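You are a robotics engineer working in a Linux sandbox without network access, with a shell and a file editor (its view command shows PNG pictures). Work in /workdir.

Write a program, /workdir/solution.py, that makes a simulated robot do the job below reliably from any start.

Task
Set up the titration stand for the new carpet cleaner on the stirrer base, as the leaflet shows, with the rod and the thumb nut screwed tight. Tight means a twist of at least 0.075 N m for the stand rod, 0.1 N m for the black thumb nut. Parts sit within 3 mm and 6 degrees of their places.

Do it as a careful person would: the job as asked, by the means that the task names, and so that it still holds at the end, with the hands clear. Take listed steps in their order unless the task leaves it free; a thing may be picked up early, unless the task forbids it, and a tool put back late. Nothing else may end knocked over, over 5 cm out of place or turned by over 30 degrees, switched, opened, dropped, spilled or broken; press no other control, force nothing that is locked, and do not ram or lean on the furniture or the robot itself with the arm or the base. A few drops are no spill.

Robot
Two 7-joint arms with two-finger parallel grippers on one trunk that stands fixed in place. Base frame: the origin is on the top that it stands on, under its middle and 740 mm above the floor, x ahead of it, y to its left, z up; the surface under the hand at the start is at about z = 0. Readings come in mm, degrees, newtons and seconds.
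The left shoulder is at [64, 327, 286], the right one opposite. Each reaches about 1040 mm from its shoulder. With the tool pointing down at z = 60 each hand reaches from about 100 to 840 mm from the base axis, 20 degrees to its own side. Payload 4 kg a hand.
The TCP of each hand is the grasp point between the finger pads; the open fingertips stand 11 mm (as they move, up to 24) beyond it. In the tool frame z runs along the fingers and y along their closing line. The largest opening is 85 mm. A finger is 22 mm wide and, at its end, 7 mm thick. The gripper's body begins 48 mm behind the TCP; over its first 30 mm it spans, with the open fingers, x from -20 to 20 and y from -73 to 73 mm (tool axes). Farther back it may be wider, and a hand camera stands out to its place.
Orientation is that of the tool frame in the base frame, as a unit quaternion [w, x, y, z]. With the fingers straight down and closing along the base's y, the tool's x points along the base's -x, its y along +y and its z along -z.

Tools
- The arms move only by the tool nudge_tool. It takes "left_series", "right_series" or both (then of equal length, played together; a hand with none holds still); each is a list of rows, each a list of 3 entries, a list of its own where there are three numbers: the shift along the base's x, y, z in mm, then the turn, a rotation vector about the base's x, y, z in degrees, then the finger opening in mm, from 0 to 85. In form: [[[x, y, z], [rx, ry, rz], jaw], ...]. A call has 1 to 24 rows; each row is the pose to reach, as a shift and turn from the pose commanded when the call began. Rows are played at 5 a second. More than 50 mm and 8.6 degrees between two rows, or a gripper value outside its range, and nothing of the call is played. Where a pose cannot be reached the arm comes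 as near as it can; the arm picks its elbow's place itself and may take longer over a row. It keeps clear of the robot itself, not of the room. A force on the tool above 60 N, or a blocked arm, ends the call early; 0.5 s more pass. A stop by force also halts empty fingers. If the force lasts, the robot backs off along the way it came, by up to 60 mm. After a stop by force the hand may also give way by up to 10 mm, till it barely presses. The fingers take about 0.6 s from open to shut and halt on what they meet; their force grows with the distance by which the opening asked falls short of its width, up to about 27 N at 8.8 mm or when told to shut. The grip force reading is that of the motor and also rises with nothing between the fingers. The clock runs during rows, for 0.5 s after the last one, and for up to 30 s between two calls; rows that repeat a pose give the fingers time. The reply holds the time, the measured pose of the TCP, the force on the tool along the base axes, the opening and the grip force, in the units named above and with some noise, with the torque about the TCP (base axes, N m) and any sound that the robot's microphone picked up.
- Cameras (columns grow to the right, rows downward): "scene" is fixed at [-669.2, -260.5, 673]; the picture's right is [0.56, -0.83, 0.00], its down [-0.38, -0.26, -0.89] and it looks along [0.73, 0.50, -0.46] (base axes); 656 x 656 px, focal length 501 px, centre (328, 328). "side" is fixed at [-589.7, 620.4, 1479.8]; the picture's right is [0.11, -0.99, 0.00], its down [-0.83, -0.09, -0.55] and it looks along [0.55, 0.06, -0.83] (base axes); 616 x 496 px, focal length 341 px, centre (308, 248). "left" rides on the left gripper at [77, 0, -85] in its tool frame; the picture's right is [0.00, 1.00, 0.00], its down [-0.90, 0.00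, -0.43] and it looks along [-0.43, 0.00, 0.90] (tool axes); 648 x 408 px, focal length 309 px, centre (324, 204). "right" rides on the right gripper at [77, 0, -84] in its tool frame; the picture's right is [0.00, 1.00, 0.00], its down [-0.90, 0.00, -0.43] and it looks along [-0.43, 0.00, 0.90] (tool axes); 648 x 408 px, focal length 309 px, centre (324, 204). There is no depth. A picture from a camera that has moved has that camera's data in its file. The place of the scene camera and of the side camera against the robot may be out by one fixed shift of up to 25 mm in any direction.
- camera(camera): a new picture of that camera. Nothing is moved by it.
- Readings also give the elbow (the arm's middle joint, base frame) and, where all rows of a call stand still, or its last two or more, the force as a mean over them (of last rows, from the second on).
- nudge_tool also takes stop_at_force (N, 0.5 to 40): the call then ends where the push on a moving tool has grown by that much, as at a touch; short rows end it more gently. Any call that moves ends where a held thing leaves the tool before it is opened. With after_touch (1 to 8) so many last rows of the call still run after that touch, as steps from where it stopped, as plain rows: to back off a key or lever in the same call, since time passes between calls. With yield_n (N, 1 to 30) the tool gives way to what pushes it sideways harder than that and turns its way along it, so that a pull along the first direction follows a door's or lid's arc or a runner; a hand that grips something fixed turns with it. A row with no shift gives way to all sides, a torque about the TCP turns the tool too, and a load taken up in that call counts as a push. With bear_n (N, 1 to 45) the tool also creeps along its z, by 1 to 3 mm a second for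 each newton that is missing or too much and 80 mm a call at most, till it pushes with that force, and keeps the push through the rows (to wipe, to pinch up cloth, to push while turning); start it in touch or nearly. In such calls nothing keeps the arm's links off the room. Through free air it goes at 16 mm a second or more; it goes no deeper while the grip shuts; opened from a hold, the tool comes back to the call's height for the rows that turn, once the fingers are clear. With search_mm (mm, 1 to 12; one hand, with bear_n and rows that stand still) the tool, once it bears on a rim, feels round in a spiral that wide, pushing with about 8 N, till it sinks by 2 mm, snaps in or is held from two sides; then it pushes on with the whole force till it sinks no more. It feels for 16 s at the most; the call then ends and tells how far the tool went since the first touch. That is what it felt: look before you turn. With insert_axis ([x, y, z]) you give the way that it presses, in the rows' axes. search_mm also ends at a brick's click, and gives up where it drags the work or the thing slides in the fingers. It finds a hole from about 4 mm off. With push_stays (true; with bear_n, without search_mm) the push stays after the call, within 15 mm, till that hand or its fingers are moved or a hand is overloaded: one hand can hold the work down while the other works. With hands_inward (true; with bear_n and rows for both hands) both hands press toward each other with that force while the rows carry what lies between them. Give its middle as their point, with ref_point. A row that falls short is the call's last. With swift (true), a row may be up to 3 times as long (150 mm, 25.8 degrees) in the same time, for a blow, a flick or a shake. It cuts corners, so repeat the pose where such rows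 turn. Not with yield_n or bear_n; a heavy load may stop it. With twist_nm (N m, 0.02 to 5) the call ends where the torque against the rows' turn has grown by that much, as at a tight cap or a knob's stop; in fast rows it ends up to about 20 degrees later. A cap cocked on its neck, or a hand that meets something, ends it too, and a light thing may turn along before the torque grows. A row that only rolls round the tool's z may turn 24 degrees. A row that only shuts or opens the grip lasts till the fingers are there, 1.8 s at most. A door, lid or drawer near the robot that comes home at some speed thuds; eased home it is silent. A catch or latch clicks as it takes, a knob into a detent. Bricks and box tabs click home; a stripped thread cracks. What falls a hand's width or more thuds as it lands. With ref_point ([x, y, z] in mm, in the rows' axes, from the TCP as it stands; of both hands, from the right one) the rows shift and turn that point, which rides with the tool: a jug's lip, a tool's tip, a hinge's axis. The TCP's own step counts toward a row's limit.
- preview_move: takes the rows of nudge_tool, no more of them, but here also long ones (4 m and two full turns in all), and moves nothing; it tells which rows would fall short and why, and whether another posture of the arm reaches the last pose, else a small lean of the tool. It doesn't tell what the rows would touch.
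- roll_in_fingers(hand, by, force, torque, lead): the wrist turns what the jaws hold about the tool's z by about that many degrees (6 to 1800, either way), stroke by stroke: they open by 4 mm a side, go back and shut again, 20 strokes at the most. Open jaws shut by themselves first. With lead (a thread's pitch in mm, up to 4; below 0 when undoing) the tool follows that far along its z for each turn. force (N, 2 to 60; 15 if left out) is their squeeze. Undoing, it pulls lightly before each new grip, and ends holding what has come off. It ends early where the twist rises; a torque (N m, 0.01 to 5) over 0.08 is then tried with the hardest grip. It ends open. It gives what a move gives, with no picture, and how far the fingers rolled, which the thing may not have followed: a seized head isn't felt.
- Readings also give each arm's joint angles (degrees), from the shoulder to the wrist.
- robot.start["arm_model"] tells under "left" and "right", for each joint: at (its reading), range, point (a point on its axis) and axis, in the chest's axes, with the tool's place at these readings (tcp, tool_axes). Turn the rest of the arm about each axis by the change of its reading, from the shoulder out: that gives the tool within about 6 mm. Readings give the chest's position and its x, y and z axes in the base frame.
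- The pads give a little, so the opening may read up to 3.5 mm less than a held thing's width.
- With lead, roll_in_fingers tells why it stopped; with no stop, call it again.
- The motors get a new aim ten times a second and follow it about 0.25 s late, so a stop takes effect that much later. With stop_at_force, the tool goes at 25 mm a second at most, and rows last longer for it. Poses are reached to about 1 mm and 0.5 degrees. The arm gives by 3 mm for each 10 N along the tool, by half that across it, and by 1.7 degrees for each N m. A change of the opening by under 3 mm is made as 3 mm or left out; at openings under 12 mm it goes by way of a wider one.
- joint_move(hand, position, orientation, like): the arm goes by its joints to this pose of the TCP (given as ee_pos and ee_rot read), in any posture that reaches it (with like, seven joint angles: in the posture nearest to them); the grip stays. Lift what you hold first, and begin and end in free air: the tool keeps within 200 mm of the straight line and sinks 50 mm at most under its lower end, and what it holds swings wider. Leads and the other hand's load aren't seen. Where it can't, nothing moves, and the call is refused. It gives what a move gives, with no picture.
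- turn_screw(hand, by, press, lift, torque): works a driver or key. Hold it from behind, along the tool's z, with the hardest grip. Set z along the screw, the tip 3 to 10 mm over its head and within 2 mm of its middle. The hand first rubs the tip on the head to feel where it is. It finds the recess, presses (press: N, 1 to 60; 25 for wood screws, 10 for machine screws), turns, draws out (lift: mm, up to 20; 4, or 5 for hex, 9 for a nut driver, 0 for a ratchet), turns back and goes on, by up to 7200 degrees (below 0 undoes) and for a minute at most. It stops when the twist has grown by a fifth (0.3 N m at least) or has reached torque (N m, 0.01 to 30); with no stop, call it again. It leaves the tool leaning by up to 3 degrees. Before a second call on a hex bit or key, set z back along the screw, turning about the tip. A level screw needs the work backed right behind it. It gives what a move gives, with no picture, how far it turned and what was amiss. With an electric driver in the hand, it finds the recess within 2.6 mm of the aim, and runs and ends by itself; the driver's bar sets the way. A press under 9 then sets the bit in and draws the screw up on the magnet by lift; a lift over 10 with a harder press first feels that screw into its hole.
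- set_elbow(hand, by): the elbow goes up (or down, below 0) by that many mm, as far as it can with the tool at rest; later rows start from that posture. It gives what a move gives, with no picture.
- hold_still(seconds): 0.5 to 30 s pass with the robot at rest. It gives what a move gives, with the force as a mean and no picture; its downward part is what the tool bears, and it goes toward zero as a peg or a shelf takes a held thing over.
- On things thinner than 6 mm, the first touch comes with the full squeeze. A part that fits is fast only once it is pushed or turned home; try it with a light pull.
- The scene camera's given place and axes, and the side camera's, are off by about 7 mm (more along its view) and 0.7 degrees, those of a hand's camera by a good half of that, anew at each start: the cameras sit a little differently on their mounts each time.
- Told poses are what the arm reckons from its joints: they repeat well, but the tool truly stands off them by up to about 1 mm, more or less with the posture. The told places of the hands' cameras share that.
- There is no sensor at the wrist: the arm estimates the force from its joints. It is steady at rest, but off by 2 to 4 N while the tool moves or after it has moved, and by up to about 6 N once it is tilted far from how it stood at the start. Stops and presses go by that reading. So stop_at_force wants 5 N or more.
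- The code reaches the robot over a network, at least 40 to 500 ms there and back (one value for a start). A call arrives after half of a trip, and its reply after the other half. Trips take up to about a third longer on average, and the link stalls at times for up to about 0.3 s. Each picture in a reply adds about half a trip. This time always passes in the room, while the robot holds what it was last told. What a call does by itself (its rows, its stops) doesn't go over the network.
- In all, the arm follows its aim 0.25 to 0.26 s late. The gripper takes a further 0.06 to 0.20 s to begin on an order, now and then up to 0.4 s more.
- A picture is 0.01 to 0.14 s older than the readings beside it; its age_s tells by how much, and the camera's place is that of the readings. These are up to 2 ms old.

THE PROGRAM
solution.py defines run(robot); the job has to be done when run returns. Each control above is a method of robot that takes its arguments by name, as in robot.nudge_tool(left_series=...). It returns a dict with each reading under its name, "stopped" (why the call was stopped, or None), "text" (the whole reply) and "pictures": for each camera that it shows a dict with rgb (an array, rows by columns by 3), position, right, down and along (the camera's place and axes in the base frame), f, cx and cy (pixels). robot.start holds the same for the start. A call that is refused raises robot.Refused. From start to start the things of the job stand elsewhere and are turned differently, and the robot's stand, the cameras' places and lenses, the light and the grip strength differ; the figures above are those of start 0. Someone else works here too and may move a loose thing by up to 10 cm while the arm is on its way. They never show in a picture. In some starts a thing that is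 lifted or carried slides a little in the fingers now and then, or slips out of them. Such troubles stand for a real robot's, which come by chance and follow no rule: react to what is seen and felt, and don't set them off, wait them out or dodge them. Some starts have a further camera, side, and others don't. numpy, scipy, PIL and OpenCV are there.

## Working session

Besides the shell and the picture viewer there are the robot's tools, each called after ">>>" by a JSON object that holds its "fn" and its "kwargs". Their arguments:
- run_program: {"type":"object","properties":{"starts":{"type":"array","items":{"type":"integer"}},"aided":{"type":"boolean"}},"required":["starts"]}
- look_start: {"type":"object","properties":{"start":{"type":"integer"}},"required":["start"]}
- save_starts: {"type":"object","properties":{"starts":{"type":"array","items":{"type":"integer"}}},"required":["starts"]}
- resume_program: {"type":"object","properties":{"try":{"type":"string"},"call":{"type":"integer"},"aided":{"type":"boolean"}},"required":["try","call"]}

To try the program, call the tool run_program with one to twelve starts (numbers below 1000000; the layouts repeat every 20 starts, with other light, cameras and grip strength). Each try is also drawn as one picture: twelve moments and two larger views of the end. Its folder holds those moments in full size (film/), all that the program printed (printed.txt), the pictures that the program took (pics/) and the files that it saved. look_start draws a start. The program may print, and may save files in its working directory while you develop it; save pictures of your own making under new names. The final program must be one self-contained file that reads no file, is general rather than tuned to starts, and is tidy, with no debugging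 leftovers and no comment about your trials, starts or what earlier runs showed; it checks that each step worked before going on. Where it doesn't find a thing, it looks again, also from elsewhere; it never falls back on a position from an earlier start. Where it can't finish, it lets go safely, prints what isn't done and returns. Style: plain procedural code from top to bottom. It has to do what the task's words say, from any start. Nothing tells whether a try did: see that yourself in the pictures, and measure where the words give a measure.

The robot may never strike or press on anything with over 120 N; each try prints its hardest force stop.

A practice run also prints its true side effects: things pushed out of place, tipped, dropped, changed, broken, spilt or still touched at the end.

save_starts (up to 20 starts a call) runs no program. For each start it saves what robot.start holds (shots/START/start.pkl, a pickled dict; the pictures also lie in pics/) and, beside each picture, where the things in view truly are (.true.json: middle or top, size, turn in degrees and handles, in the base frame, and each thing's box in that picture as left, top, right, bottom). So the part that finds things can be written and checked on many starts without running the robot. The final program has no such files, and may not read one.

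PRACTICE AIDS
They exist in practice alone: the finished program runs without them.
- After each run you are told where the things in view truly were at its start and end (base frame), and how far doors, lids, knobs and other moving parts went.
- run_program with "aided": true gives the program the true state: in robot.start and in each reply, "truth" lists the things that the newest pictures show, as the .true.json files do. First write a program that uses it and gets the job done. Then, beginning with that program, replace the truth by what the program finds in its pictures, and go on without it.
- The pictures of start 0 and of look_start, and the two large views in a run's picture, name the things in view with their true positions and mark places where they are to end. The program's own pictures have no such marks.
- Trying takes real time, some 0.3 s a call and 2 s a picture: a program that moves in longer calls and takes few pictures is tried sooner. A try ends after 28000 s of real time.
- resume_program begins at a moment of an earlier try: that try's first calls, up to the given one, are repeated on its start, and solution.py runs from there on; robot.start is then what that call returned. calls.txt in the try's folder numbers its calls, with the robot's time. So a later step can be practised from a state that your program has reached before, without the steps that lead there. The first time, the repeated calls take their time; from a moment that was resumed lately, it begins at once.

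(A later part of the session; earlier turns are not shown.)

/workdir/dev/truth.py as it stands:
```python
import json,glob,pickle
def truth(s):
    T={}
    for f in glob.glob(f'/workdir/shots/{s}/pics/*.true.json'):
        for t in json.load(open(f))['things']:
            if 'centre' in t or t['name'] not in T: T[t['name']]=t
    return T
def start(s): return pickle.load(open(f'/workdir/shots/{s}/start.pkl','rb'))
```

```bash
cd /workdir/dev/src; cat 84_bar.py 86_run.py 90_dev.py; cat ../data.py ../off.py
```

```text
# ---------------------------------------------------------------- the stir bar in the beaker

PROBE = "temperature probe"
FLOOR_RADIUS = 26.5
# Where the probe's tip can touch the bar, and the way that it pushes there, in the bar's frame.
PUSHES = [(np.array(point) * side, np.array(way) * side) for side in (1, -1) for point, way in
          [((along, -6, 0), (0, 1, 0)) for along in (-10, -5, 0, 5, 10)] + [((-16.5, 0, 0), (1, 0, 0))]]


def look_into_beaker(hand):
    """Bring the camera straight over the beaker and find the stir bar: a streak brighter than all round it."""
    seat, aim = seat_of("stir bar"), state[hand]["aim"]
    pose = at(*(seat[:3, 3] - apply(aim, CAMERA))[:2]) @ aim
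    while clearance(pose, hand_balls(hand), obstacles()) < 12:
        pose = raised(pose, 10)
    travel(hand, pose)
    view = check_hold(hand, (0, 0.3, 3, 0, 0, 0)) if state[hand]["load"] else take_picture(hand)
    check_stand(view)
    seat, steps = seat_of("stir bar"), np.arange(-22.0, 23)
    poses = np.array([at(x, y) for x in steps for y in steps])[:, None] @ turn(2, np.arange(-90.0, 90, 6))
    poses = seat @ poses[np.linalg.norm(apply(poses, row((-13, 13), 0, 0, 2)), axis=-1).max(-1) < FLOOR_RADIUS - 2]
    brightness = np.log(view["image"].mean(-1) + 6)
    core, left, right, ends = (sample(brightness, project(view, apply(poses, points))).mean(-1) for points in (
        row((-12, 12), 0, 5), row((-11, 11), 5.5, 5), row((-11, 11), -5.5, 5), row((-17.5, 17.5), 0, 5, 2)))
    contrast = core - 0.7 * np.maximum(left, right) - 0.3 * ends
    pose, support = fit("stir bar", poses[contrast.argmax()], [view], (1, 1, 0, 0, 0, 3), (3, 2, 1.5))
    note("  in beaker %.2f %.2f" % (contrast.max(), support), (np.linalg.inv(seat) @ pose)[:2, 3], "%.0f" % heading(np.linalg.inv(seat) @ pose), miss("stir bar", pose))  # dev
    world["stir bar"] = pose


def bar_error(bar):
    """How far the bar is off its seat: the distance and the angle."""
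    bar = np.linalg.inv(seat_of("stir bar")) @ bar
    return np.linalg.norm(bar[:2, 3]), abs(wrapped(2 * heading(bar))) / 2


def bar_is_centred():
    off, askew = bar_error(world["stir bar"])
    return off < 1.8 and askew < 3.5


def best_push():
    """Start and end of the push that brings the bar nearest to its seat; an off-centre push also turns it."""
    bar, centre, best = world["stir bar"], seat_of("stir bar")[:3, 3], (np.inf, None, None)
    for point, way in PUSHES:
        starts = [start for start in apply(bar, [point - way * gap for gap in (3.5, 2.5, 1.5, 0.7)])
                  if np.linalg.norm(start - centre) < FLOOR_RADIUS - 2]
        lever = np.cross(point, way)[2]
        for length in np.arange(0.5, 8.1, 0.5) if starts else []:
            share = length / (100 + lever ** 2)
            off, askew = bar_error(bar @ at(*(100 * share * way), np.degrees(lever * share)))
            if np.hypot(off, askew / 3) < best[0]:
                best = np.hypot(off, askew / 3), starts[0], apply(bar, point + way * length)
    note("  push", *[apply(np.linalg.inv(bar), p) for p in best[1:]], "%.1f" % best[0])  # dev
    return best[1:]


def centre_bar():
    """The fingers cannot reach the beaker's floor: where the bar has rolled aside, nudge it with the steel probe."""
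    if bar_is_centred():
        return
    goal = raised(seat_of("stir bar"), 2.0)
    plan = plan_move(PROBE, goal, None, "stir bar")
    if plan is None:
        raise Trouble("no grip on the probe reaches into the beaker")
    hand = plan["hand"]

    def tool_for(tip, height=0.0):
        return at(*(tip - goal[:3, 3])[:2], height) @ goal @ turn(2, plan["turn"]) @ np.linalg.inv(state[hand]["load"][1])

    pick(PROBE, plan)
    travel(hand, tool_for(goal[:3, 3], 95), plan["swivels"][1])
    for _ in range(16):
        look_into_beaker(hand)
        if bar_is_centred():
            if EXP(): continue  # dev
            break
        start, end = best_push()
        travel(hand, tool_for(start, 95), plan["swivels"][1])
        if slide(hand, tool_for(start), step=4, force=7):
            note("  touched %.1f" % (measured(hand)[2, 3] - tool_for(start)[2, 3]), state["readings"][hand + "_ft_force"])  # dev
            rise(hand, 1.5)
        height = state[hand]["aim"][2, 3] - tool_for(start)[2, 3]
        if height < 4.5:
            slide(hand, tool_for(end, height), step=1.0, force=7)
            slide(hand, tool_for(end + unit(start - end), height))
        rise(hand, 95 - height)
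    put_back(hand)


# ---------------------------------------------------------------- the job

def recover():
    """After trouble: bring the hands up and free them, and find the parts that went astray."""
    for hand in HANDS:
        name, hold = state[hand]["load"] or (None, None)
        if name and opening_of(hand) < max(state[hand]["jaw"], 0) + 2.5:
            state["lost"][name], state[hand]["load"] = (measured(hand) @ hold)[:3, 3], None
        column = raised(state[hand]["aim"], np.zeros(1)[0])
        while clearance(column, hand_balls(hand), obstacles() + TABLE) < 30 and column[2, 3] < 420:
            column = raised(column, 10)
        if column[2, 3] > state[hand]["aim"][2, 3]:
            slide(hand, column, step=10, force=20)
        if state[hand]["load"]:
            put_back(hand)
    for name in list(state["lost"]):
        look_for(name, state["lost"][name])
        del state["lost"][name]


def is_on_seat(name):
    off = (np.linalg.inv(seat_of(name)) @ world[name])[:3, 3]
    askew = apart(world[name], turned_like(name, seat_of(name), world[name]))[1]
    if name == "stir bar":
        return np.linalg.norm(off) < FLOOR_RADIUS
    return np.linalg.norm(off[:2]) < 3 and off[2] < PARTS[name].get("screw", (0, 3))[1] and askew < 5


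def install(name):
    """Bring one part to its seat, starting over after any trouble."""
    troubled = False
    for _ in range(8):
        try:
            if troubled:
                recover()
                troubled = False
            if not is_on_seat(name):
                plan = plan_to_seat(name)
                mover, plan, place = (name, plan, None) if plan else plan_making_way(name)
                pick(mover, plan)
                put(mover, plan, place)
            if is_on_seat(name):
                if name not in seated:
                    seated.append(name)
                if "screw" in PARTS[name]:
                    screw(name)
                if name == "stir bar":
                    centre_bar()
                return
        except Trouble as trouble:
            print(f"{name}: {trouble}")
            note("TROUBLE", name, trouble)  # dev
            troubled = True
    raise Trouble(f"the {name} could not be set up")


def run(robot):
    world.clear()
    seated.clear()
    state.update(robot=robot, readings=robot.start, clutter=285.0, lost={})
    for hand in HANDS:
        state[hand] = dict(jaw=85.0, load=None, mount=np.zeros(6), shift=np.zeros(3))
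        state[hand]["aim"] = measured(hand)
    to_do = list(PARTS)
    try:
        survey()
        while to_do:
            install(to_do[0])
            to_do.pop(0)
    except Trouble as trouble:
        print(f"Stopped: {trouble}. Not done: {', '.join(to_do)}.")
        note("STOPPED", trouble)  # dev
    try:
        state["lost"].clear()
        recover()
        for hand in HANDS:
            park(hand)
    except Trouble as trouble:
        print(f"The hands could not be drawn back: {trouble}.")
    report()  # dev
    if not to_do:
        print("The titration stand is set up.")


# ---------------------------------------------------------------- development only
import pickle, sys, time
TRUE = {'titration beaker':'beaker','large stir bar':'stir bar','long red spacer':'long red spacer','short black spacer':'short black spacer','electrode head':'electrode head','plug-head pH electrode':'pH electrode','temperature probe':'temperature probe','short burette':'burette','burette arm':'burette arm','burette funnel':'funnel','green cleaner vial':'green vial','yellow cleaner vial':'yellow vial','stand rod':'stand rod','black thumb nut':'thumb nut','leaflet':'leaflet','titration stirrer base':'stand'}
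np.set_printoptions(precision=1, suppress=True, linewidth=200)
SEEN = {}
def note(*a):
    with open('log.txt', 'a') as f: print('%6.1f' % state['readings']['time_s'], *a, file=f)
def keep(hand):
    r = state['last']
    for t in r.get('truth') or []:
        if t['name'] in TRUE and 'centre' in t:
            n = TRUE[t['name']]
            SEEN[n] = at(t['centre'][0], t['centre'][1], t['foot_top_z'][0], t['yaw']) @ at(y={'stand': 6.5, 'burette': -4.5, 'leaflet': -96.5}.get(n, 0)), t['tilt']
    if 'stand' in SEEN: SEEN['rack'] = SEEN['stand'][0] @ at(250, 40), 0
    f = sys._getframe(2)
    m = dict(hand=hand, tag='%s:%s' % (f.f_code.co_name, f.f_locals.get('name', '')), caller=f.f_back.f_code.co_name, pic=r['pictures'][hand], truth=r.get('truth'), tool=at(*-state[hand]['shift']) @ measured(hand), opening=opening_of(hand), joints={h: joints_of(h) for h in HANDS}, load=state[hand]['load'], world=dict(world), seated=list(seated), t=state['readings']['time_s'], cal={h: (state[h]['mount'].copy(), state[h]['shift'].copy()) for h in HANDS})
    with open('meta.pkl', 'ab') as f: pickle.dump(m, f)
def miss(name, pose):
    if name not in SEEN: return ''
    return 'err %s yaw %.0f tilt %s' % (pose[:3, 3] - SEEN[name][0][:3, 3], wrapped(heading(pose) - heading(SEEN[name][0])), SEEN[name][1])
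def report():
    note('END cpu %.0f' % time.process_time())
def EXP(): return False
import pickle,glob,numpy as np,cv2
RUNS=['017_start%d'%i for i in range(10)]+['021_start%d'%i for i in (10,11,12,13,14,15,16,17,18,19,21,23)]
def metas(run):
    out=[]
    with open('/workdir/runs/%s/meta.pkl'%run,'rb') as f:
        while True:
            try: out.append(pickle.load(f))
            except EOFError: return out
def tile(ims,path='/workdir/dev/m.png',W=1950):
    x=y=h=0;pos=[]
    for im in ims:
        if x+im.shape[1]>W and x>0: x=0;y+=h;h=0
        pos.append((x,y));x+=im.shape[1]+2;h=max(h,im.shape[0]+2)
    C=np.zeros((y+h,max(p[0]+im.shape[1] for p,im in zip(pos,ims)),3),np.uint8)
    for (x,y),im in zip(pos,ims): C[y:y+im.shape[0],x:x+im.shape[1]]=im
    cv2.imwrite(path,C[:,:,::-1])
def lab(im,t):
    im=np.ascontiguousarray(im); cv2.putText(im,t,(3,12),cv2.FONT_HERSHEY_SIMPLEX,.42,(255,255,0),1,cv2.LINE_AA); return im
# offline helpers: load the sources into one namespace
import sys,glob,types,json,pickle,numpy as np
sys.path.insert(0,'/workdir/dev')
from truth import truth,start
np.set_printoptions(precision=2,suppress=True,linewidth=170)
def load(skip=('9',)):
    M=types.ModuleType('sol')
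    for f in sorted(glob.glob('/workdir/dev/src/*.py')):
        if not f.split('/')[-1].startswith(skip): exec(compile(open(f).read(),f,'exec'),M.__dict__)
    return M
NAMES={'titration beaker':'beaker','large stir bar':'stir bar','long red spacer':'long red spacer','short black spacer':'short black spacer','electrode head':'electrode head','plug-head pH electrode':'pH electrode','temperature probe':'temperature probe','short burette':'burette','burette arm':'burette arm','burette funnel':'funnel','green cleaner vial':'green vial','yellow cleaner vial':'yellow vial','stand rod':'stand rod','black thumb nut':'thumb nut','leaflet':'leaflet','titration stirrer base':'stand'}
def pose_of(M,t):
    n=NAMES[t['name']]; T=M.at(t['centre'][0],t['centre'][1],t['foot_top_z'][0],t['yaw'])
    return T@M.at(y={'stand':6.5,'burette':-4.5,'leaflet':-96.5}.get(n,0))
def true_world(M,things):
    W={NAMES[t['name']]:pose_of(M,t) for t in things if t['name'] in NAMES and 'centre' in t}
    if 'stand' in W: W['rack']=W['stand']@M.at(250,40)
    return W
```

```bash
cd /workdir; cat dev/exp_nudge.py; grep -v "find " runs/025_start16/log.txt | cut -c1-220 | sed -n 1,140p
```

```text
RNG = None
_bar_is_centred = bar_is_centred
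def run(robot):
    global RNG, bar_error, FLOOR_RADIUS
    state.update(robot=robot, readings=robot.start, clutter=285.0, lost={})
    for hand in HANDS:
        state[hand] = dict(jaw=85.0, load=None, mount=np.zeros(6), shift=np.zeros(3))
        state[hand]["aim"] = measured(hand)
    RNG = np.random.default_rng(int(abs(robot.start['left_ee_pos'][0] * 10)))
    survey()
    install('beaker')
    real = PARTS['stir bar']['seat']
    g = globals(); cb = g['centre_bar']; g['centre_bar'] = lambda: None
    install('stir bar')
    be = g['bar_error']
    for rep in range(4):
        target = at(*RNG.uniform([-6, -15], [6, 15]), 0, RNG.uniform(-35, 35))
        def fake(bar):
            bar = np.linalg.inv(seat_of('stir bar') @ target) @ bar
            return np.linalg.norm(bar[:2, 3]), abs(wrapped(2 * heading(bar))) / 2
        for f, tag in ((be, 'HOME'), (fake, 'AWAY')):
            g['bar_error'] = f
            note(tag, target[:2, 3], heading(target))
            try: cb()
            except Trouble as t: note('TROUBLE', t); recover()
  67.6 calibrate left 9 0.89 err [-1.1  2.2 -0.1] yaw 0 tilt 0 [  1.8  -1.6 -10.3   0.2   0.4  -0.1]
  67.6 calibrate right 3 0.89 err [-0.6  0.5 -0. ] yaw 0 tilt 0 [ 0.  -2.6 -2.4 -0.4  0.  -0.2]
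 142.7 calibrate left 14 0.90 err [-0.6  0.7  0.1] yaw 0 tilt 0 [  1.6  -2.8 -10.5   0.1   0.4  -0.1]
 142.7 calibrate right 9 0.90 err [-1.6  0.3  0.1] yaw 0 tilt 0 [-0.3 -1.2 -2.1 -0.4  0.  -0.3]
 142.7 plan beaker left tilt 0.0 cost 1.7 (0, 70) 78 [0. 0.]
 179.6     recognise beaker 0.94 err [-0.8  0.4  0. ] yaw 0 tilt 0
 181.2     recognise beaker 0.94 err [-1.   0.7  0. ] yaw 1 tilt 0
 186.2     hold beaker 0.88 op 60.3 [ 0.  -0.6  0. ] err [-0.6  1.1  0. ] yaw 1 tilt 0
 188.5     hold beaker 0.09 op 60.0 [ 0.  -0.6 -2. ] err [ 0.3  3.  15.5] yaw 5 tilt 2
 195.5     hold beaker 0.03 op 60.0 [ 0.  -0.5 -2.3] err [ 3.   1.5 14.6] yaw 5 tilt 2
 195.5     stand 0.90 [0.1 0.3] 0.01
 204.4     down 16.6 [0. 0.] [1.8 0.1] [1.7, 1.2, 1.2] stopped in row 3 (left hand): the force on the tool changed by as much as was asked; the commanded pose now lies on the row's line, as far along as the tool got
 205.4     hold beaker 0.14 op 60.0 [-0.  -0.1 -1. ] err [ 2.5  1.2 15.2] yaw 5 tilt 1
 208.9     down 16.6 [0. 0.] [ 1.2 -0.6] [2.5, -0.2, 0.3] stopped in row 5 (left hand): the force on the tool changed by as much as was asked; the commanded pose now lies on the row's line, as far along as the tool got
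 212.8     down 16.8 [0.6 0. ] [ 0.3 -0.9] [0.3, 0.3, 1.2] stopped in row 5 (left hand): the force on the tool changed by as much as was asked; the commanded pose now lies on the row's line, as far along as the tool got
 216.6     down 16.6 [0.3 0.5] [ 0.4 -1.3] [1.4, -0.4, 1.4] stopped in row 5 (left hand): the force on the tool changed by as much as was asked; the commanded pose now lies on the row's line, as far along as the tool got
 220.3     down 16.8 [-0.3  0.5] [ 1.3 -0.6] [3.4, -0.1, -0.2] stopped in row 4 (left hand): the force on the tool changed by as much as was asked; the commanded pose now lies on the row's line, as far along as the tool 
 224.2     down 16.5 [-0.6  0. ] [ 1.6 -0.2] [0.7, 0.3, 1.9] stopped in row 5 (left hand): the force on the tool changed by as much as was asked; the commanded pose now lies on the row's line, as far along as the tool go
 228.0     down 16.5 [-0.3 -0.5] [ 1.2 -0.1] [2.0, -0.6, 0.9] stopped in row 4 (left hand): the force on the tool changed by as much as was asked; the commanded pose now lies on the row's line, as far along as the tool g
 231.7     down 16.4 [ 0.3 -0.5] [0.6 0. ] [0.9, -1.1, 0.0] stopped in row 4 (left hand): the force on the tool changed by as much as was asked; the commanded pose now lies on the row's line, as far along as the tool got
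 235.4     down 16.7 [1.  0.6] [ 0.6 -0.5] [1.1, -1.6, 1.0] stopped in row 4 (left hand): the force on the tool changed by as much as was asked; the commanded pose now lies on the row's line, as far along as the tool got
 239.2     down 16.7 [0.  1.2] [ 1.2 -0.9] [2.1, -1.4, 0.4] stopped in row 5 (left hand): the force on the tool changed by as much as was asked; the commanded pose now lies on the row's line, as far along as the tool got
 243.0     down 16.6 [-1.   0.6] [1.8 0. ] [0.0, 0.5, 0.7] stopped in row 5 (left hand): the force on the tool changed by as much as was asked; the commanded pose now lies on the row's line, as far along as the tool got
 246.8     down 16.6 [-1.  -0.6] [ 1.8 -0.4] [3.3, 1.6, 0.0] stopped in row 5 (left hand): the force on the tool changed by as much as was asked; the commanded pose now lies on the row's line, as far along as the tool go
 250.6     down 16.9 [-0.  -1.2] [ 0.7 -0.4] [3.0, 0.0, -0.2] stopped in row 4 (left hand): the force on the tool changed by as much as was asked; the commanded pose now lies on the row's line, as far along as the tool g
 254.4     down 17.0 [ 1.  -0.6] [ 0.2 -1. ] [2.9, 0.1, 1.4] stopped in row 5 (left hand): the force on the tool changed by as much as was asked; the commanded pose now lies on the row's line, as far along as the tool go
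 258.1     down 16.8 [1.9 0. ] [-0.4 -0.8] [2.3, -0.6, 0.6] stopped in row 4 (left hand): the force on the tool changed by as much as was asked; the commanded pose now lies on the row's line, as far along as the tool got
 262.0     down 16.5 [1.  1.6] [ 0.  -1.5] [1.9, -1.8, 0.3] stopped in row 5 (left hand): the force on the tool changed by as much as was asked; the commanded pose now lies on the row's line, as far along as the tool got
 266.1     down 16.4 [-0.9  1.6] [ 1.6 -0.4] [0.6, 0.4, 1.4] stopped in row 6 (left hand): the force on the tool changed by as much as was asked; the commanded pose now lies on the row's line, as far along as the tool go
 269.8     down 16.3 [-1.9  0. ] [1.7 0.1] [1.8, 0.0, -0.5] stopped in row 4 (left hand): the force on the tool changed by as much as was asked; the commanded pose now lies on the row's line, as far along as the tool got
 273.7     down 16.7 [-1.  -1.6] [ 0.7 -0.3] [3.2, -0.1, 0.2] stopped in row 5 (left hand): the force on the tool changed by as much as was asked; the commanded pose now lies on the row's line, as far along as the tool g
 277.5     down 16.7 [ 1.  -1.6] [-0.1 -0.1] [1.7, 0.1, 1.8] stopped in row 4 (left hand): the force on the tool changed by as much as was asked; the commanded pose now lies on the row's line, as far along as the tool go
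 278.6 TROUBLE beaker the beaker does not go down
 303.8 plan beaker left tilt 0.0 cost 1.7 (0, 70) 78 [0. 0.]
 306.7     recognise beaker 0.94 err [-0.5 -0.1  0. ] yaw 0 tilt 0
 306.7 TROUBLE beaker the beaker has shifted
 306.7 plan beaker left tilt 0.0 cost 1.7 (0, 70) 78 [0. 0.]
 309.8     recognise beaker 0.94 err [-0.2 -0.2  0. ] yaw 0 tilt 0
 311.5     recognise beaker 0.94 err [-0.4  0.   0. ] yaw 1 tilt 0
 316.8     hold beaker 0.81 op 60.3 [ 0.  -0.5  0. ] err [-1.1  0.3  0. ] yaw 1 tilt 0
 319.2     hold beaker 0.78 op 60.3 [-0.  -0.2 -0. ] err [-1.3  0.7 -0.1] yaw 1 tilt 0
 326.3     hold beaker 0.42 op 60.0 [-0.   1.2 -0.5] err [ 0.2  1.2 -0.7] yaw 3 tilt 0
 326.3     stand 0.88 [ 0.  -0.2] -0.01
 336.5     down -0.6 [0. 0.] [-0.  -0.2] [0.1, 1.0, 5.7] None
 339.9 SEAT beaker err [  1.4   0.8 -56. ] yaw 3 tilt 0
 339.9     recognise beaker 0.63 err [-1.3  0.2  0. ] yaw -2 tilt 0
 339.9 plan stir bar left tilt 0.0 cost 7.7 (0, 4) 26 [0. 0.]
 347.2     recognise stir bar 0.55 err [-0.7  0.4  0. ] yaw 1 tilt 0
 349.1     recognise stir bar 0.55 err [-0.8 -0.3  0. ] yaw 0 tilt 0
 354.5     hold stir bar nan op 8.4 [-0. -0.  0.] err [-0.8 -1.3  0. ] yaw -1 tilt 0
 356.9     hold stir bar nan op 8.4 [-0.  0.  0.] err [-0.4 -1.5  0.2] yaw -1 tilt 0
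 364.7     hold stir bar nan op 8.4 [-0.  0.  0.] err [ 0.3 -0.5 -0.5] yaw -1 tilt 0
 364.7     stand 0.84 [0.2 0.3] -0.06
 374.4 SEAT stir bar err [  0.5  -1.5 -89. ] yaw -1 tilt 0
 377.9     stand 0.83 [-0.3  0.1] 0.08
 377.9   in beaker 0.38 0.45 [ 0.5 -2.1] 1 err [-1.1  0.7  0. ] yaw -179 tilt 0
 377.9 HOME [1.7 3.2] 14.09270720232371
 377.9 plan temperature probe left tilt -12.0 cost 2.9 (0, 108) 32 [0. 0.]
 387.6     recognise temperature probe 0.85 err [-0.6 -0.7  0. ] yaw 0 tilt 0
 389.2     recognise temperature probe 0.84 err [-0.7 -0.5  0. ] yaw 0 tilt 0
 395.2     hold temperature probe 0.59 op 13.6 [-0.  1.  0.] err [-0.6  0.   0. ] yaw 0 tilt 0
 397.9     hold temperature probe 0.65 op 13.6 [ 0.  -0.7 -1.2] err [-0.3 -0.5 -1. ] yaw -0 tilt 0
 412.4     hold temperature probe 0.74 op 13.6 [ 0.  -1.7  1.6] err [-0.8 -0.   0.6] yaw 0 tilt 0
 412.4     stand 0.84 [ 0.3 -0.5] -0.03
 412.4   in beaker 0.33 0.40 [ 2.6 -1.7] 6 err [-2.9 -0.9  0. ] yaw -174 tilt 0
 412.4   push [-5.  -9.5  0. ] [-5.  -3.5  0. ] 2.5
 429.9     hold temperature probe 0.81 op 13.6 [ 0.  -0.4 -1.2] err [-1.3  0.4 -1.1] yaw 0 tilt 0
 429.9     stand 0.83 [-0.2  0.1] 0.01
 429.9   in beaker 0.31 0.43 [0.9 0.9] -1 err [-0.6 -0.5  0. ] yaw -180 tilt 0
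 447.5 AWAY [1.7 3.2] 14.09270720232371
 447.5 plan temperature probe left tilt -12.0 cost 2.9 (0, 108) 32 [0. 0.]
 452.8     recognise temperature probe 0.85 err [-1.4 -0.6  0. ] yaw -13 tilt 0
 454.4     recognise temperature probe 0.86 err [-1.3 -0.5  0. ] yaw -13 tilt 0
 460.3     hold temperature probe 0.60 op 13.6 [-0.   0.9 -0. ] err [-1.1 -0.   0. ] yaw -13 tilt 1
 462.8     hold temperature probe 0.67 op 13.6 [ 0.  -0.9 -0.6] err [-0.2 -0.1 -0.8] yaw -12 tilt 0
 476.8     hold temperature probe 0.70 op 13.6 [-0.  -2.   0.8] err [-0.7 -0.2  0.5] yaw -13 tilt 0
 476.8     stand 0.82 [0.  0.1] -0.01
 476.8   in beaker 0.31 0.43 [1.3 0.8] 0 err [-0.9 -0.8  0. ] yaw -178 tilt 0
 476.8   push [10.  -9.5  0. ] [10. -1.  0.] 0.4
 495.1     hold temperature probe 0.83 op 13.6 [0.  0.1 0.4] err [-1.  -0.2  0.3] yaw -12 tilt 0
 495.1     stand 0.84 [ 0.1 -0. ] 0.01
 495.1   in beaker 0.30 0.46 [1.9 3. ] 11 err [-2.8  0.2  0. ] yaw -178 tilt 0
 512.2 HOME [-1.7 -0.2] -21.21211582449605
 512.2 plan temperature probe left tilt -12.0 cost 2.9 (0, 108) 32 [0. 0.]
 517.5     recognise temperature probe 0.84 err [-0.2 -0.5  0. ] yaw -8 tilt 0
 519.0     recognise temperature probe 0.84 err [-0.3 -0.7  0. ] yaw -8 tilt 0
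 524.9     hold temperature probe 0.66 op 13.6 [0. 1. 0.] err [-0.2 -1.2 -0. ] yaw -8 tilt 0
 527.4     hold temperature probe 0.82 op 13.6 [ 0.  -0.2  0.7] err [-0.5 -1.1  1.1] yaw -8 tilt 0
 541.8     hold temperature probe 0.46 op 13.6 [-0.  -1.8  0.3] err [-1.2 -0.6  0.5] yaw -8 tilt 0
 541.8     stand 0.84 [-0.  -0.3] -0.02
 541.8   in beaker 0.31 0.48 [1.7 3.1] 11 err [-2.8  0.5  0. ] yaw -178 tilt 0
 541.8   push [5.  9.5 0. ] [5. 2. 0.] 2.4
 559.9     hold temperature probe 0.78 op 13.3 [-0.  -0.3  0.1] err [-0.4 -0.   0.7] yaw -6 tilt 0
 559.9     stand 0.81 [0.  0.4] -0.01
 559.9   in beaker 0.30 0.44 [ 1.6 -2. ] 1 err [-2.1 -0.   0. ] yaw 180 tilt 0
 559.9   push [-0.  -9.5  0. ] [-0. -4.  0.] 1.6
 577.7     hold temperature probe 0.81 op 13.3 [-0. -0. -1.] err [-0.4  0.5  0.9] yaw -6 tilt 0
 577.7     stand 0.84 [ 0.1 -0.3] 0.02
 577.7   in beaker 0.29 0.41 [ 2. -2.] 0 err [-2.7 -0.2  0. ] yaw 179 tilt 0
 577.7   push [20.  0.  0.] [14.5 -0.   0. ] 2.0
 593.9     hold temperature probe 0.78 op 13.3 [-0.  -0.1  0.9] err [-0.   0.2  0.6] yaw -6 tilt 0
 593.9     stand 0.83 [-0. -0.] -0.02
 593.9   in beaker 0.31 0.44 [ 0.9 -2. ] 1 err [-1.8  0.6  0. ] yaw 180 tilt 0
 593.9   push [ 0.  -9.5  0. ] [ 0. -4.  0.] 0.9
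 611.3     hold temperature probe 0.77 op 13.3 [-0.  -0.3 -1.9] err [-0.8  0.3  1. ] yaw -5 tilt 0
 611.3     stand 0.84 [-0.2  0.1] 0.00
 611.3   in beaker 0.29 0.40 [ 0.4 -1.5] 6 err [-1.9  0.6  0. ] yaw -175 tilt 0
 611.3   push [-5.  -9.5  0. ] [-5. -4.  0.] 0.5
 629.0     hold temperature probe 0.82 op 13.3 [ 0.   0.1 -0.2] err [-1.2 -0.2  0.1] yaw -5 tilt 0
 629.0     stand 0.83 [0.2 0. ] 0.01
 629.0   in beaker 0.30 0.45 [ 0.7 -1. ] 0 err [-1.9  0.9  0. ] yaw -180 tilt 0
 646.4 AWAY [-1.7 -0.2] -21.21211582449605
 646.4 plan temperature probe left tilt -12.0 cost 2.9 (0, 108) 32 [0. 0.]
 651.5     recognise temperature probe 0.83 err [-1.  -1.2  0. ] yaw -10 tilt 0
 653.1     recognise temperature probe 0.83 err [-1.1 -0.9  0. ] yaw -10 tilt 0
 659.0     hold temperature probe 0.58 op 13.6 [-0.   0.8  0. ] err [-1.8  0.5  0. ] yaw -10 tilt 1
 661.6     hold temperature probe 0.66 op 13.6 [-0.  -1.1 -1.5] err [ 0.2 -0.2 -1.3] yaw -10 tilt 1
 675.6     hold temperature probe 0.76 op 13.6 [ 0.  -1.6  1.7] err [-1.  -0.2  0.3] yaw -9 tilt 0
 675.6     stand 0.84 [0.1 0.1] -0.03
 675.6   in beaker 0.28 0.49 [ 0.8 -1. ] 0 err [-2.   0.6  0. ] yaw -180 tilt 0
 675.6   push [-10.   -9.5   0. ] [-10.   0.   0.] 3.6
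 694.1     hold temperature probe 0.82 op 13.6 [ 0.  -0.4 -0.6] err [-1.6  0.5 -0.4] yaw -10 tilt 0
 694.1     stand 0.83 [-0.3 -0.4] 0.02
 694.1   in beaker 0.34 0.43 [1.3 2.2] -7 err [-2.1  0.5  0. ] yaw -180 tilt 0
 694.1   push [10.   9.5  0. ] [10.  1.  0.] 2.7
 712.2     hold temperature probe 0.80 op 13.6 [-0.  -0.3  0.8] err [-0.3  0.3  1. ] yaw -9 tilt 0
 712.2     stand 0.82 [ 0. -0.] -0.00
 712.2   in beaker 0.30 0.54 [-0.8 -2.9] -19 err [-2.2  1.6  0. ] yaw -180 tilt 0
 712.2   push [ 0.  -9.5  0. ] [-0.  -3.5  0. ] 1.8
 730.1     hold temperature probe 0.79 op 13.6 [-0.   0.3 -1. ] err [-0.9 -0.3 -0.1] yaw -7 tilt 0
 730.1     stand 0.83 [0.3 0.3] 0.02
 730.1   in beaker 0.31 0.55 [-1.5 -2.1] -17 err [-1.2  1.1  0. ] yaw -178 tilt 0
 730.1   push [-5.  -9.5  0. ] [-5. -4.  0.] 0.8
 747.8     hold temperature probe 0.82 op 13.3 [-0.   0.1  0.7] err [-1.3  0.4  0.1] yaw -7 tilt 0
 747.8     stand 0.84 [-0.2  0. ] -0.03
 747.8   in beaker 0.28 0.51 [-1.3 -2.1] -18 err [-1.2  2.1  0. ] yaw -178 tilt 0
 747.8   push [-5.  -9.5  0. ] [-5.  -4.5  0. ] 1.1
 765.2     hold temperature probe 0.79 op 13.3 [ 0.   0.  -0.3] err [-1.3  0.5 -0.4] yaw -7 tilt 0
 765.2     stand 0.85 [ 0. -0.] 0.00
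 765.2   in beaker 0.31 0.47 [-1.3 -2. ] -18 err [-1.1  2.   0. ] yaw -178 tilt 0
```

```bash
cd /workdir; grep -v "find " runs/025_start5/log.txt | cut -c1-260 | tail -50; ls runs/025_start5; tail -25 runs/025_start5/calls.txt | cut -c1-300
```

```text
 850.1   in beaker 0.07 0.17 [-9.3 -3.3] 24 err [ 5.3 10.4  0. ] yaw -153 tilt 180
 850.1   push [-10.   -9.5   0. ] [-10.   2.   0.] 8.6
 863.4     hold temperature probe 0.68 op 13.3 [0.  0.1 0.2] err [ 0.1 -0.1 -1. ] yaw -11 tilt 0
 863.4     stand 0.89 [ 0. -0.] -0.02
 863.4   in beaker 0.10 0.43 [2.9 0.1] -4 err [-0.9 -0.6  0. ] yaw 179 tilt 180
 863.4   push [20.  0.  0.] [ 8.5 -0.   0. ] 5.1
 878.2     hold temperature probe 0.72 op 13.3 [ 0.  -0.  -1.1] err [ 0.1  0.6 -0.6] yaw -11 tilt 0
 878.2     stand 0.84 [0. 0.] 0.07
 878.2   in beaker 0.09 0.31 [-10.9  -3. ] 24 err [1.6 7.3 0. ] yaw -153 tilt 180
 878.2   push [-10.   -9.5   0. ] [-10.   2.   0.] 9.7
 893.0     hold temperature probe 0.75 op 13.3 [ 0.  -0.2 -1.8] err [-0.6  0.6 -0.9] yaw -11 tilt 0
 893.0     stand 0.86 [-0.3 -0.1] 0.00
 893.0   in beaker 0.18 0.55 [-5.8  0.4] 1 err [0.6 0.6 0. ] yaw -175 tilt 180
 893.0   push [-5.  -9.5  0. ] [-5.  -0.5  0. ] 1.5
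 908.9     hold temperature probe 0.79 op 13.3 [-0.  -0.1  0.1] err [ 0.1  0.5 -1. ] yaw -11 tilt 0
 908.9     stand 0.87 [ 0.  -0.1] -0.06
 908.9   in beaker 0.15 0.57 [-4.5  5.3] -11 err [0.1 0.2 0. ] yaw 179 tilt 180
 913.8   arrival left 127.16621362650086 0.7248346835640358 stopped (left hand): the held thing left the tool; the commanded pose is now the measured one time_s: 913.8
left_ee_pos: [135.6, 4.0, 341.7]
left_ee_rot: [-0.002, -0.706, 0.708, 0.007]
left_ft_force: [0.9, -0.1, 2.2]
left_ft_torque: [0.07, 0.06, 0.07]
left_opening: 2.3
left_grasp_force: 0.1
left_joint angles: [66.6, 4.1, -10.2, 95.9, 0.0, 80.6, 13.4]
left_elbow: [77.1, 305.0, 706.1]
right_ee_pos: [304.1, -214.3, 399.8]
right_ee_rot: [-0.002, 0.976, 0.218, -0.001]
right_ft_force: [-2.3, 1.3
 913.8 TROUBLE the left hand did not get where it was sent
 916.0     recognise temperature probe nan err [604.3 476.6 -59. ] yaw -15 tilt 90
 916.0     recognise temperature probe 0.08 err [  85.1 -107.8   15. ] yaw 51 tilt 90
 921.0     recognise temperature probe nan err [604.3 476.6 -59. ] yaw -15 tilt 90
 921.0     recognise temperature probe 0.08 err [  87.9 -110.5   15. ] yaw 51 tilt 90
 930.1     recognise temperature probe nan err [604.3 476.6 -59. ] yaw -15 tilt 90
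 930.1     recognise temperature probe 0.07 err [  88.3 -110.5   15. ] yaw 51 tilt 90
 935.2     recognise temperature probe nan err [604.3 476.6 -59. ] yaw -15 tilt 90
 935.2     recognise temperature probe 0.12 err [  90.8 -114.7   15. ] yaw 52 tilt 90
 944.5     recognise temperature probe nan err [604.3 476.6 -59. ] yaw -15 tilt 90
 944.5     recognise temperature probe 0.12 err [  90.8 -114.7   15. ] yaw 52 tilt 90
 958.6     recognise temperature probe nan err [604.3 476.6 -59. ] yaw -15 tilt 90
 958.6     recognise temperature probe 0.07 err [  86.  -112.4   15. ] yaw 51 tilt 90
 963.6     recognise temperature probe nan err [604.3 476.6 -59. ] yaw -15 tilt 90
 963.6     recognise temperature probe 0.09 err [  84.1 -116.3   15. ] yaw 51 tilt 90
 972.6     recognise temperature probe nan err [604.3 476.6 -59. ] yaw -15 tilt 90
 972.6     recognise temperature probe 0.07 err [  86.1 -117.3   15. ] yaw 51 tilt 90
 977.7     recognise temperature probe nan err [604.3 476.6 -59. ] yaw -15 tilt 90
 977.7     recognise temperature probe 0.08 err [  88.9 -116.9   15. ] yaw 51 tilt 90
 987.1     recognise temperature probe nan err [604.3 476.6 -59. ] yaw -15 tilt 90
 987.1     recognise temperature probe 0.08 err [  90.1 -115.8   15. ] yaw 51 tilt 90
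calls.txt
film
film.png
log.txt
meta.pkl
pics
printed.txt
solution.py
501 916.0 s joint_move
502 916.1 s camera
503 921.0 s joint_move
504 921.1 s camera
505 930.1 s joint_move
506 930.1 s camera
507 935.2 s joint_move
508 935.2 s camera
509 940.0 s joint_move
510 944.5 s joint_move
511 944.6 s camera
512 949.4 s joint_move
513 954.2 s joint_move
514 957.2 s joint_move
515 958.6 s joint_move
516 958.7 s camera
517 963.6 s joint_move
518 963.6 s camera
519 972.6 s joint_move
520 972.7 s camera
521 977.7 s joint_move
522 977.8 s camera
523 982.5 s joint_move
524 987.1 s joint_move
525 987.2 s camera
```

```bash
cd /workdir; ls runs | tr '\n' ' '; echo; grep -l "left the tool" runs/*/log.txt runs/*/printed.txt 2>/dev/null; grep -H "left the tool" runs/*/log.txt runs/*/printed.txt | cut -c1-200
```

```text
002_start2 003_start2 004_start2 005_start2 006_start2 007_start2 008_start2 009_start2 010_start2 011_start2 012_start2 013_start2 014_start2 015_start0 016_start0 016_start1 016_start2 016_start3 017_start0 017_start1 017_start2 017_start3 017_start4 017_start5 017_start6 017_start7 017_start8 017_start9 018_start5 019_start5 020_start5 021_start10 021_start11 021_start12 021_start13 021_start14 021_start15 021_start16 021_start17 021_start18 021_start19 021_start21 021_start23 022_start1 022_start11 022_start5 023_start1 023_start2 023_start5 024_start1 024_start2 024_start5 025_start16 025_start19 025_start2 025_start5 
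runs/022_start11/log.txt
runs/022_start5/log.txt
runs/023_start1/log.txt
runs/023_start2/log.txt
runs/023_start5/log.txt
runs/025_start5/log.txt
runs/022_start11/log.txt: 528.8   arrival right 41.63722303260668 0.12057535448726919 stopped in row 4 (right hand): the held thing left the tool; the commanded pose is now the measured one time_s: 52
runs/022_start5/log.txt: 530.4   arrival left 12.990479681861755 0.22241565671992922 stopped in row 6 (left hand): the held thing left the tool; the commanded pose is now the measured one time_s: 530.
runs/023_start1/log.txt: 111.8   arrival right 8.369203049509318 7.844919484939425e-15 stopped in row 3 (right hand): the held thing left the tool; the commanded pose is now the measured one time_s: 1
runs/023_start2/log.txt: 117.3   arrival right 8.921879486241698 0.1985081808125747 stopped in row 3 (right hand): the held thing left the tool; the commanded pose is now the measured one time_s: 117.
runs/023_start5/log.txt: 102.5   arrival left 5.48449826809271 0.6651131835427357 stopped in row 3 (left hand): the held thing left the tool; the commanded pose is now the measured one time_s: 102.5
runs/025_start5/log.txt: 913.8   arrival left 127.16621362650086 0.7248346835640358 stopped (left hand): the held thing left the tool; the commanded pose is now the measured one time_s: 913.8
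```

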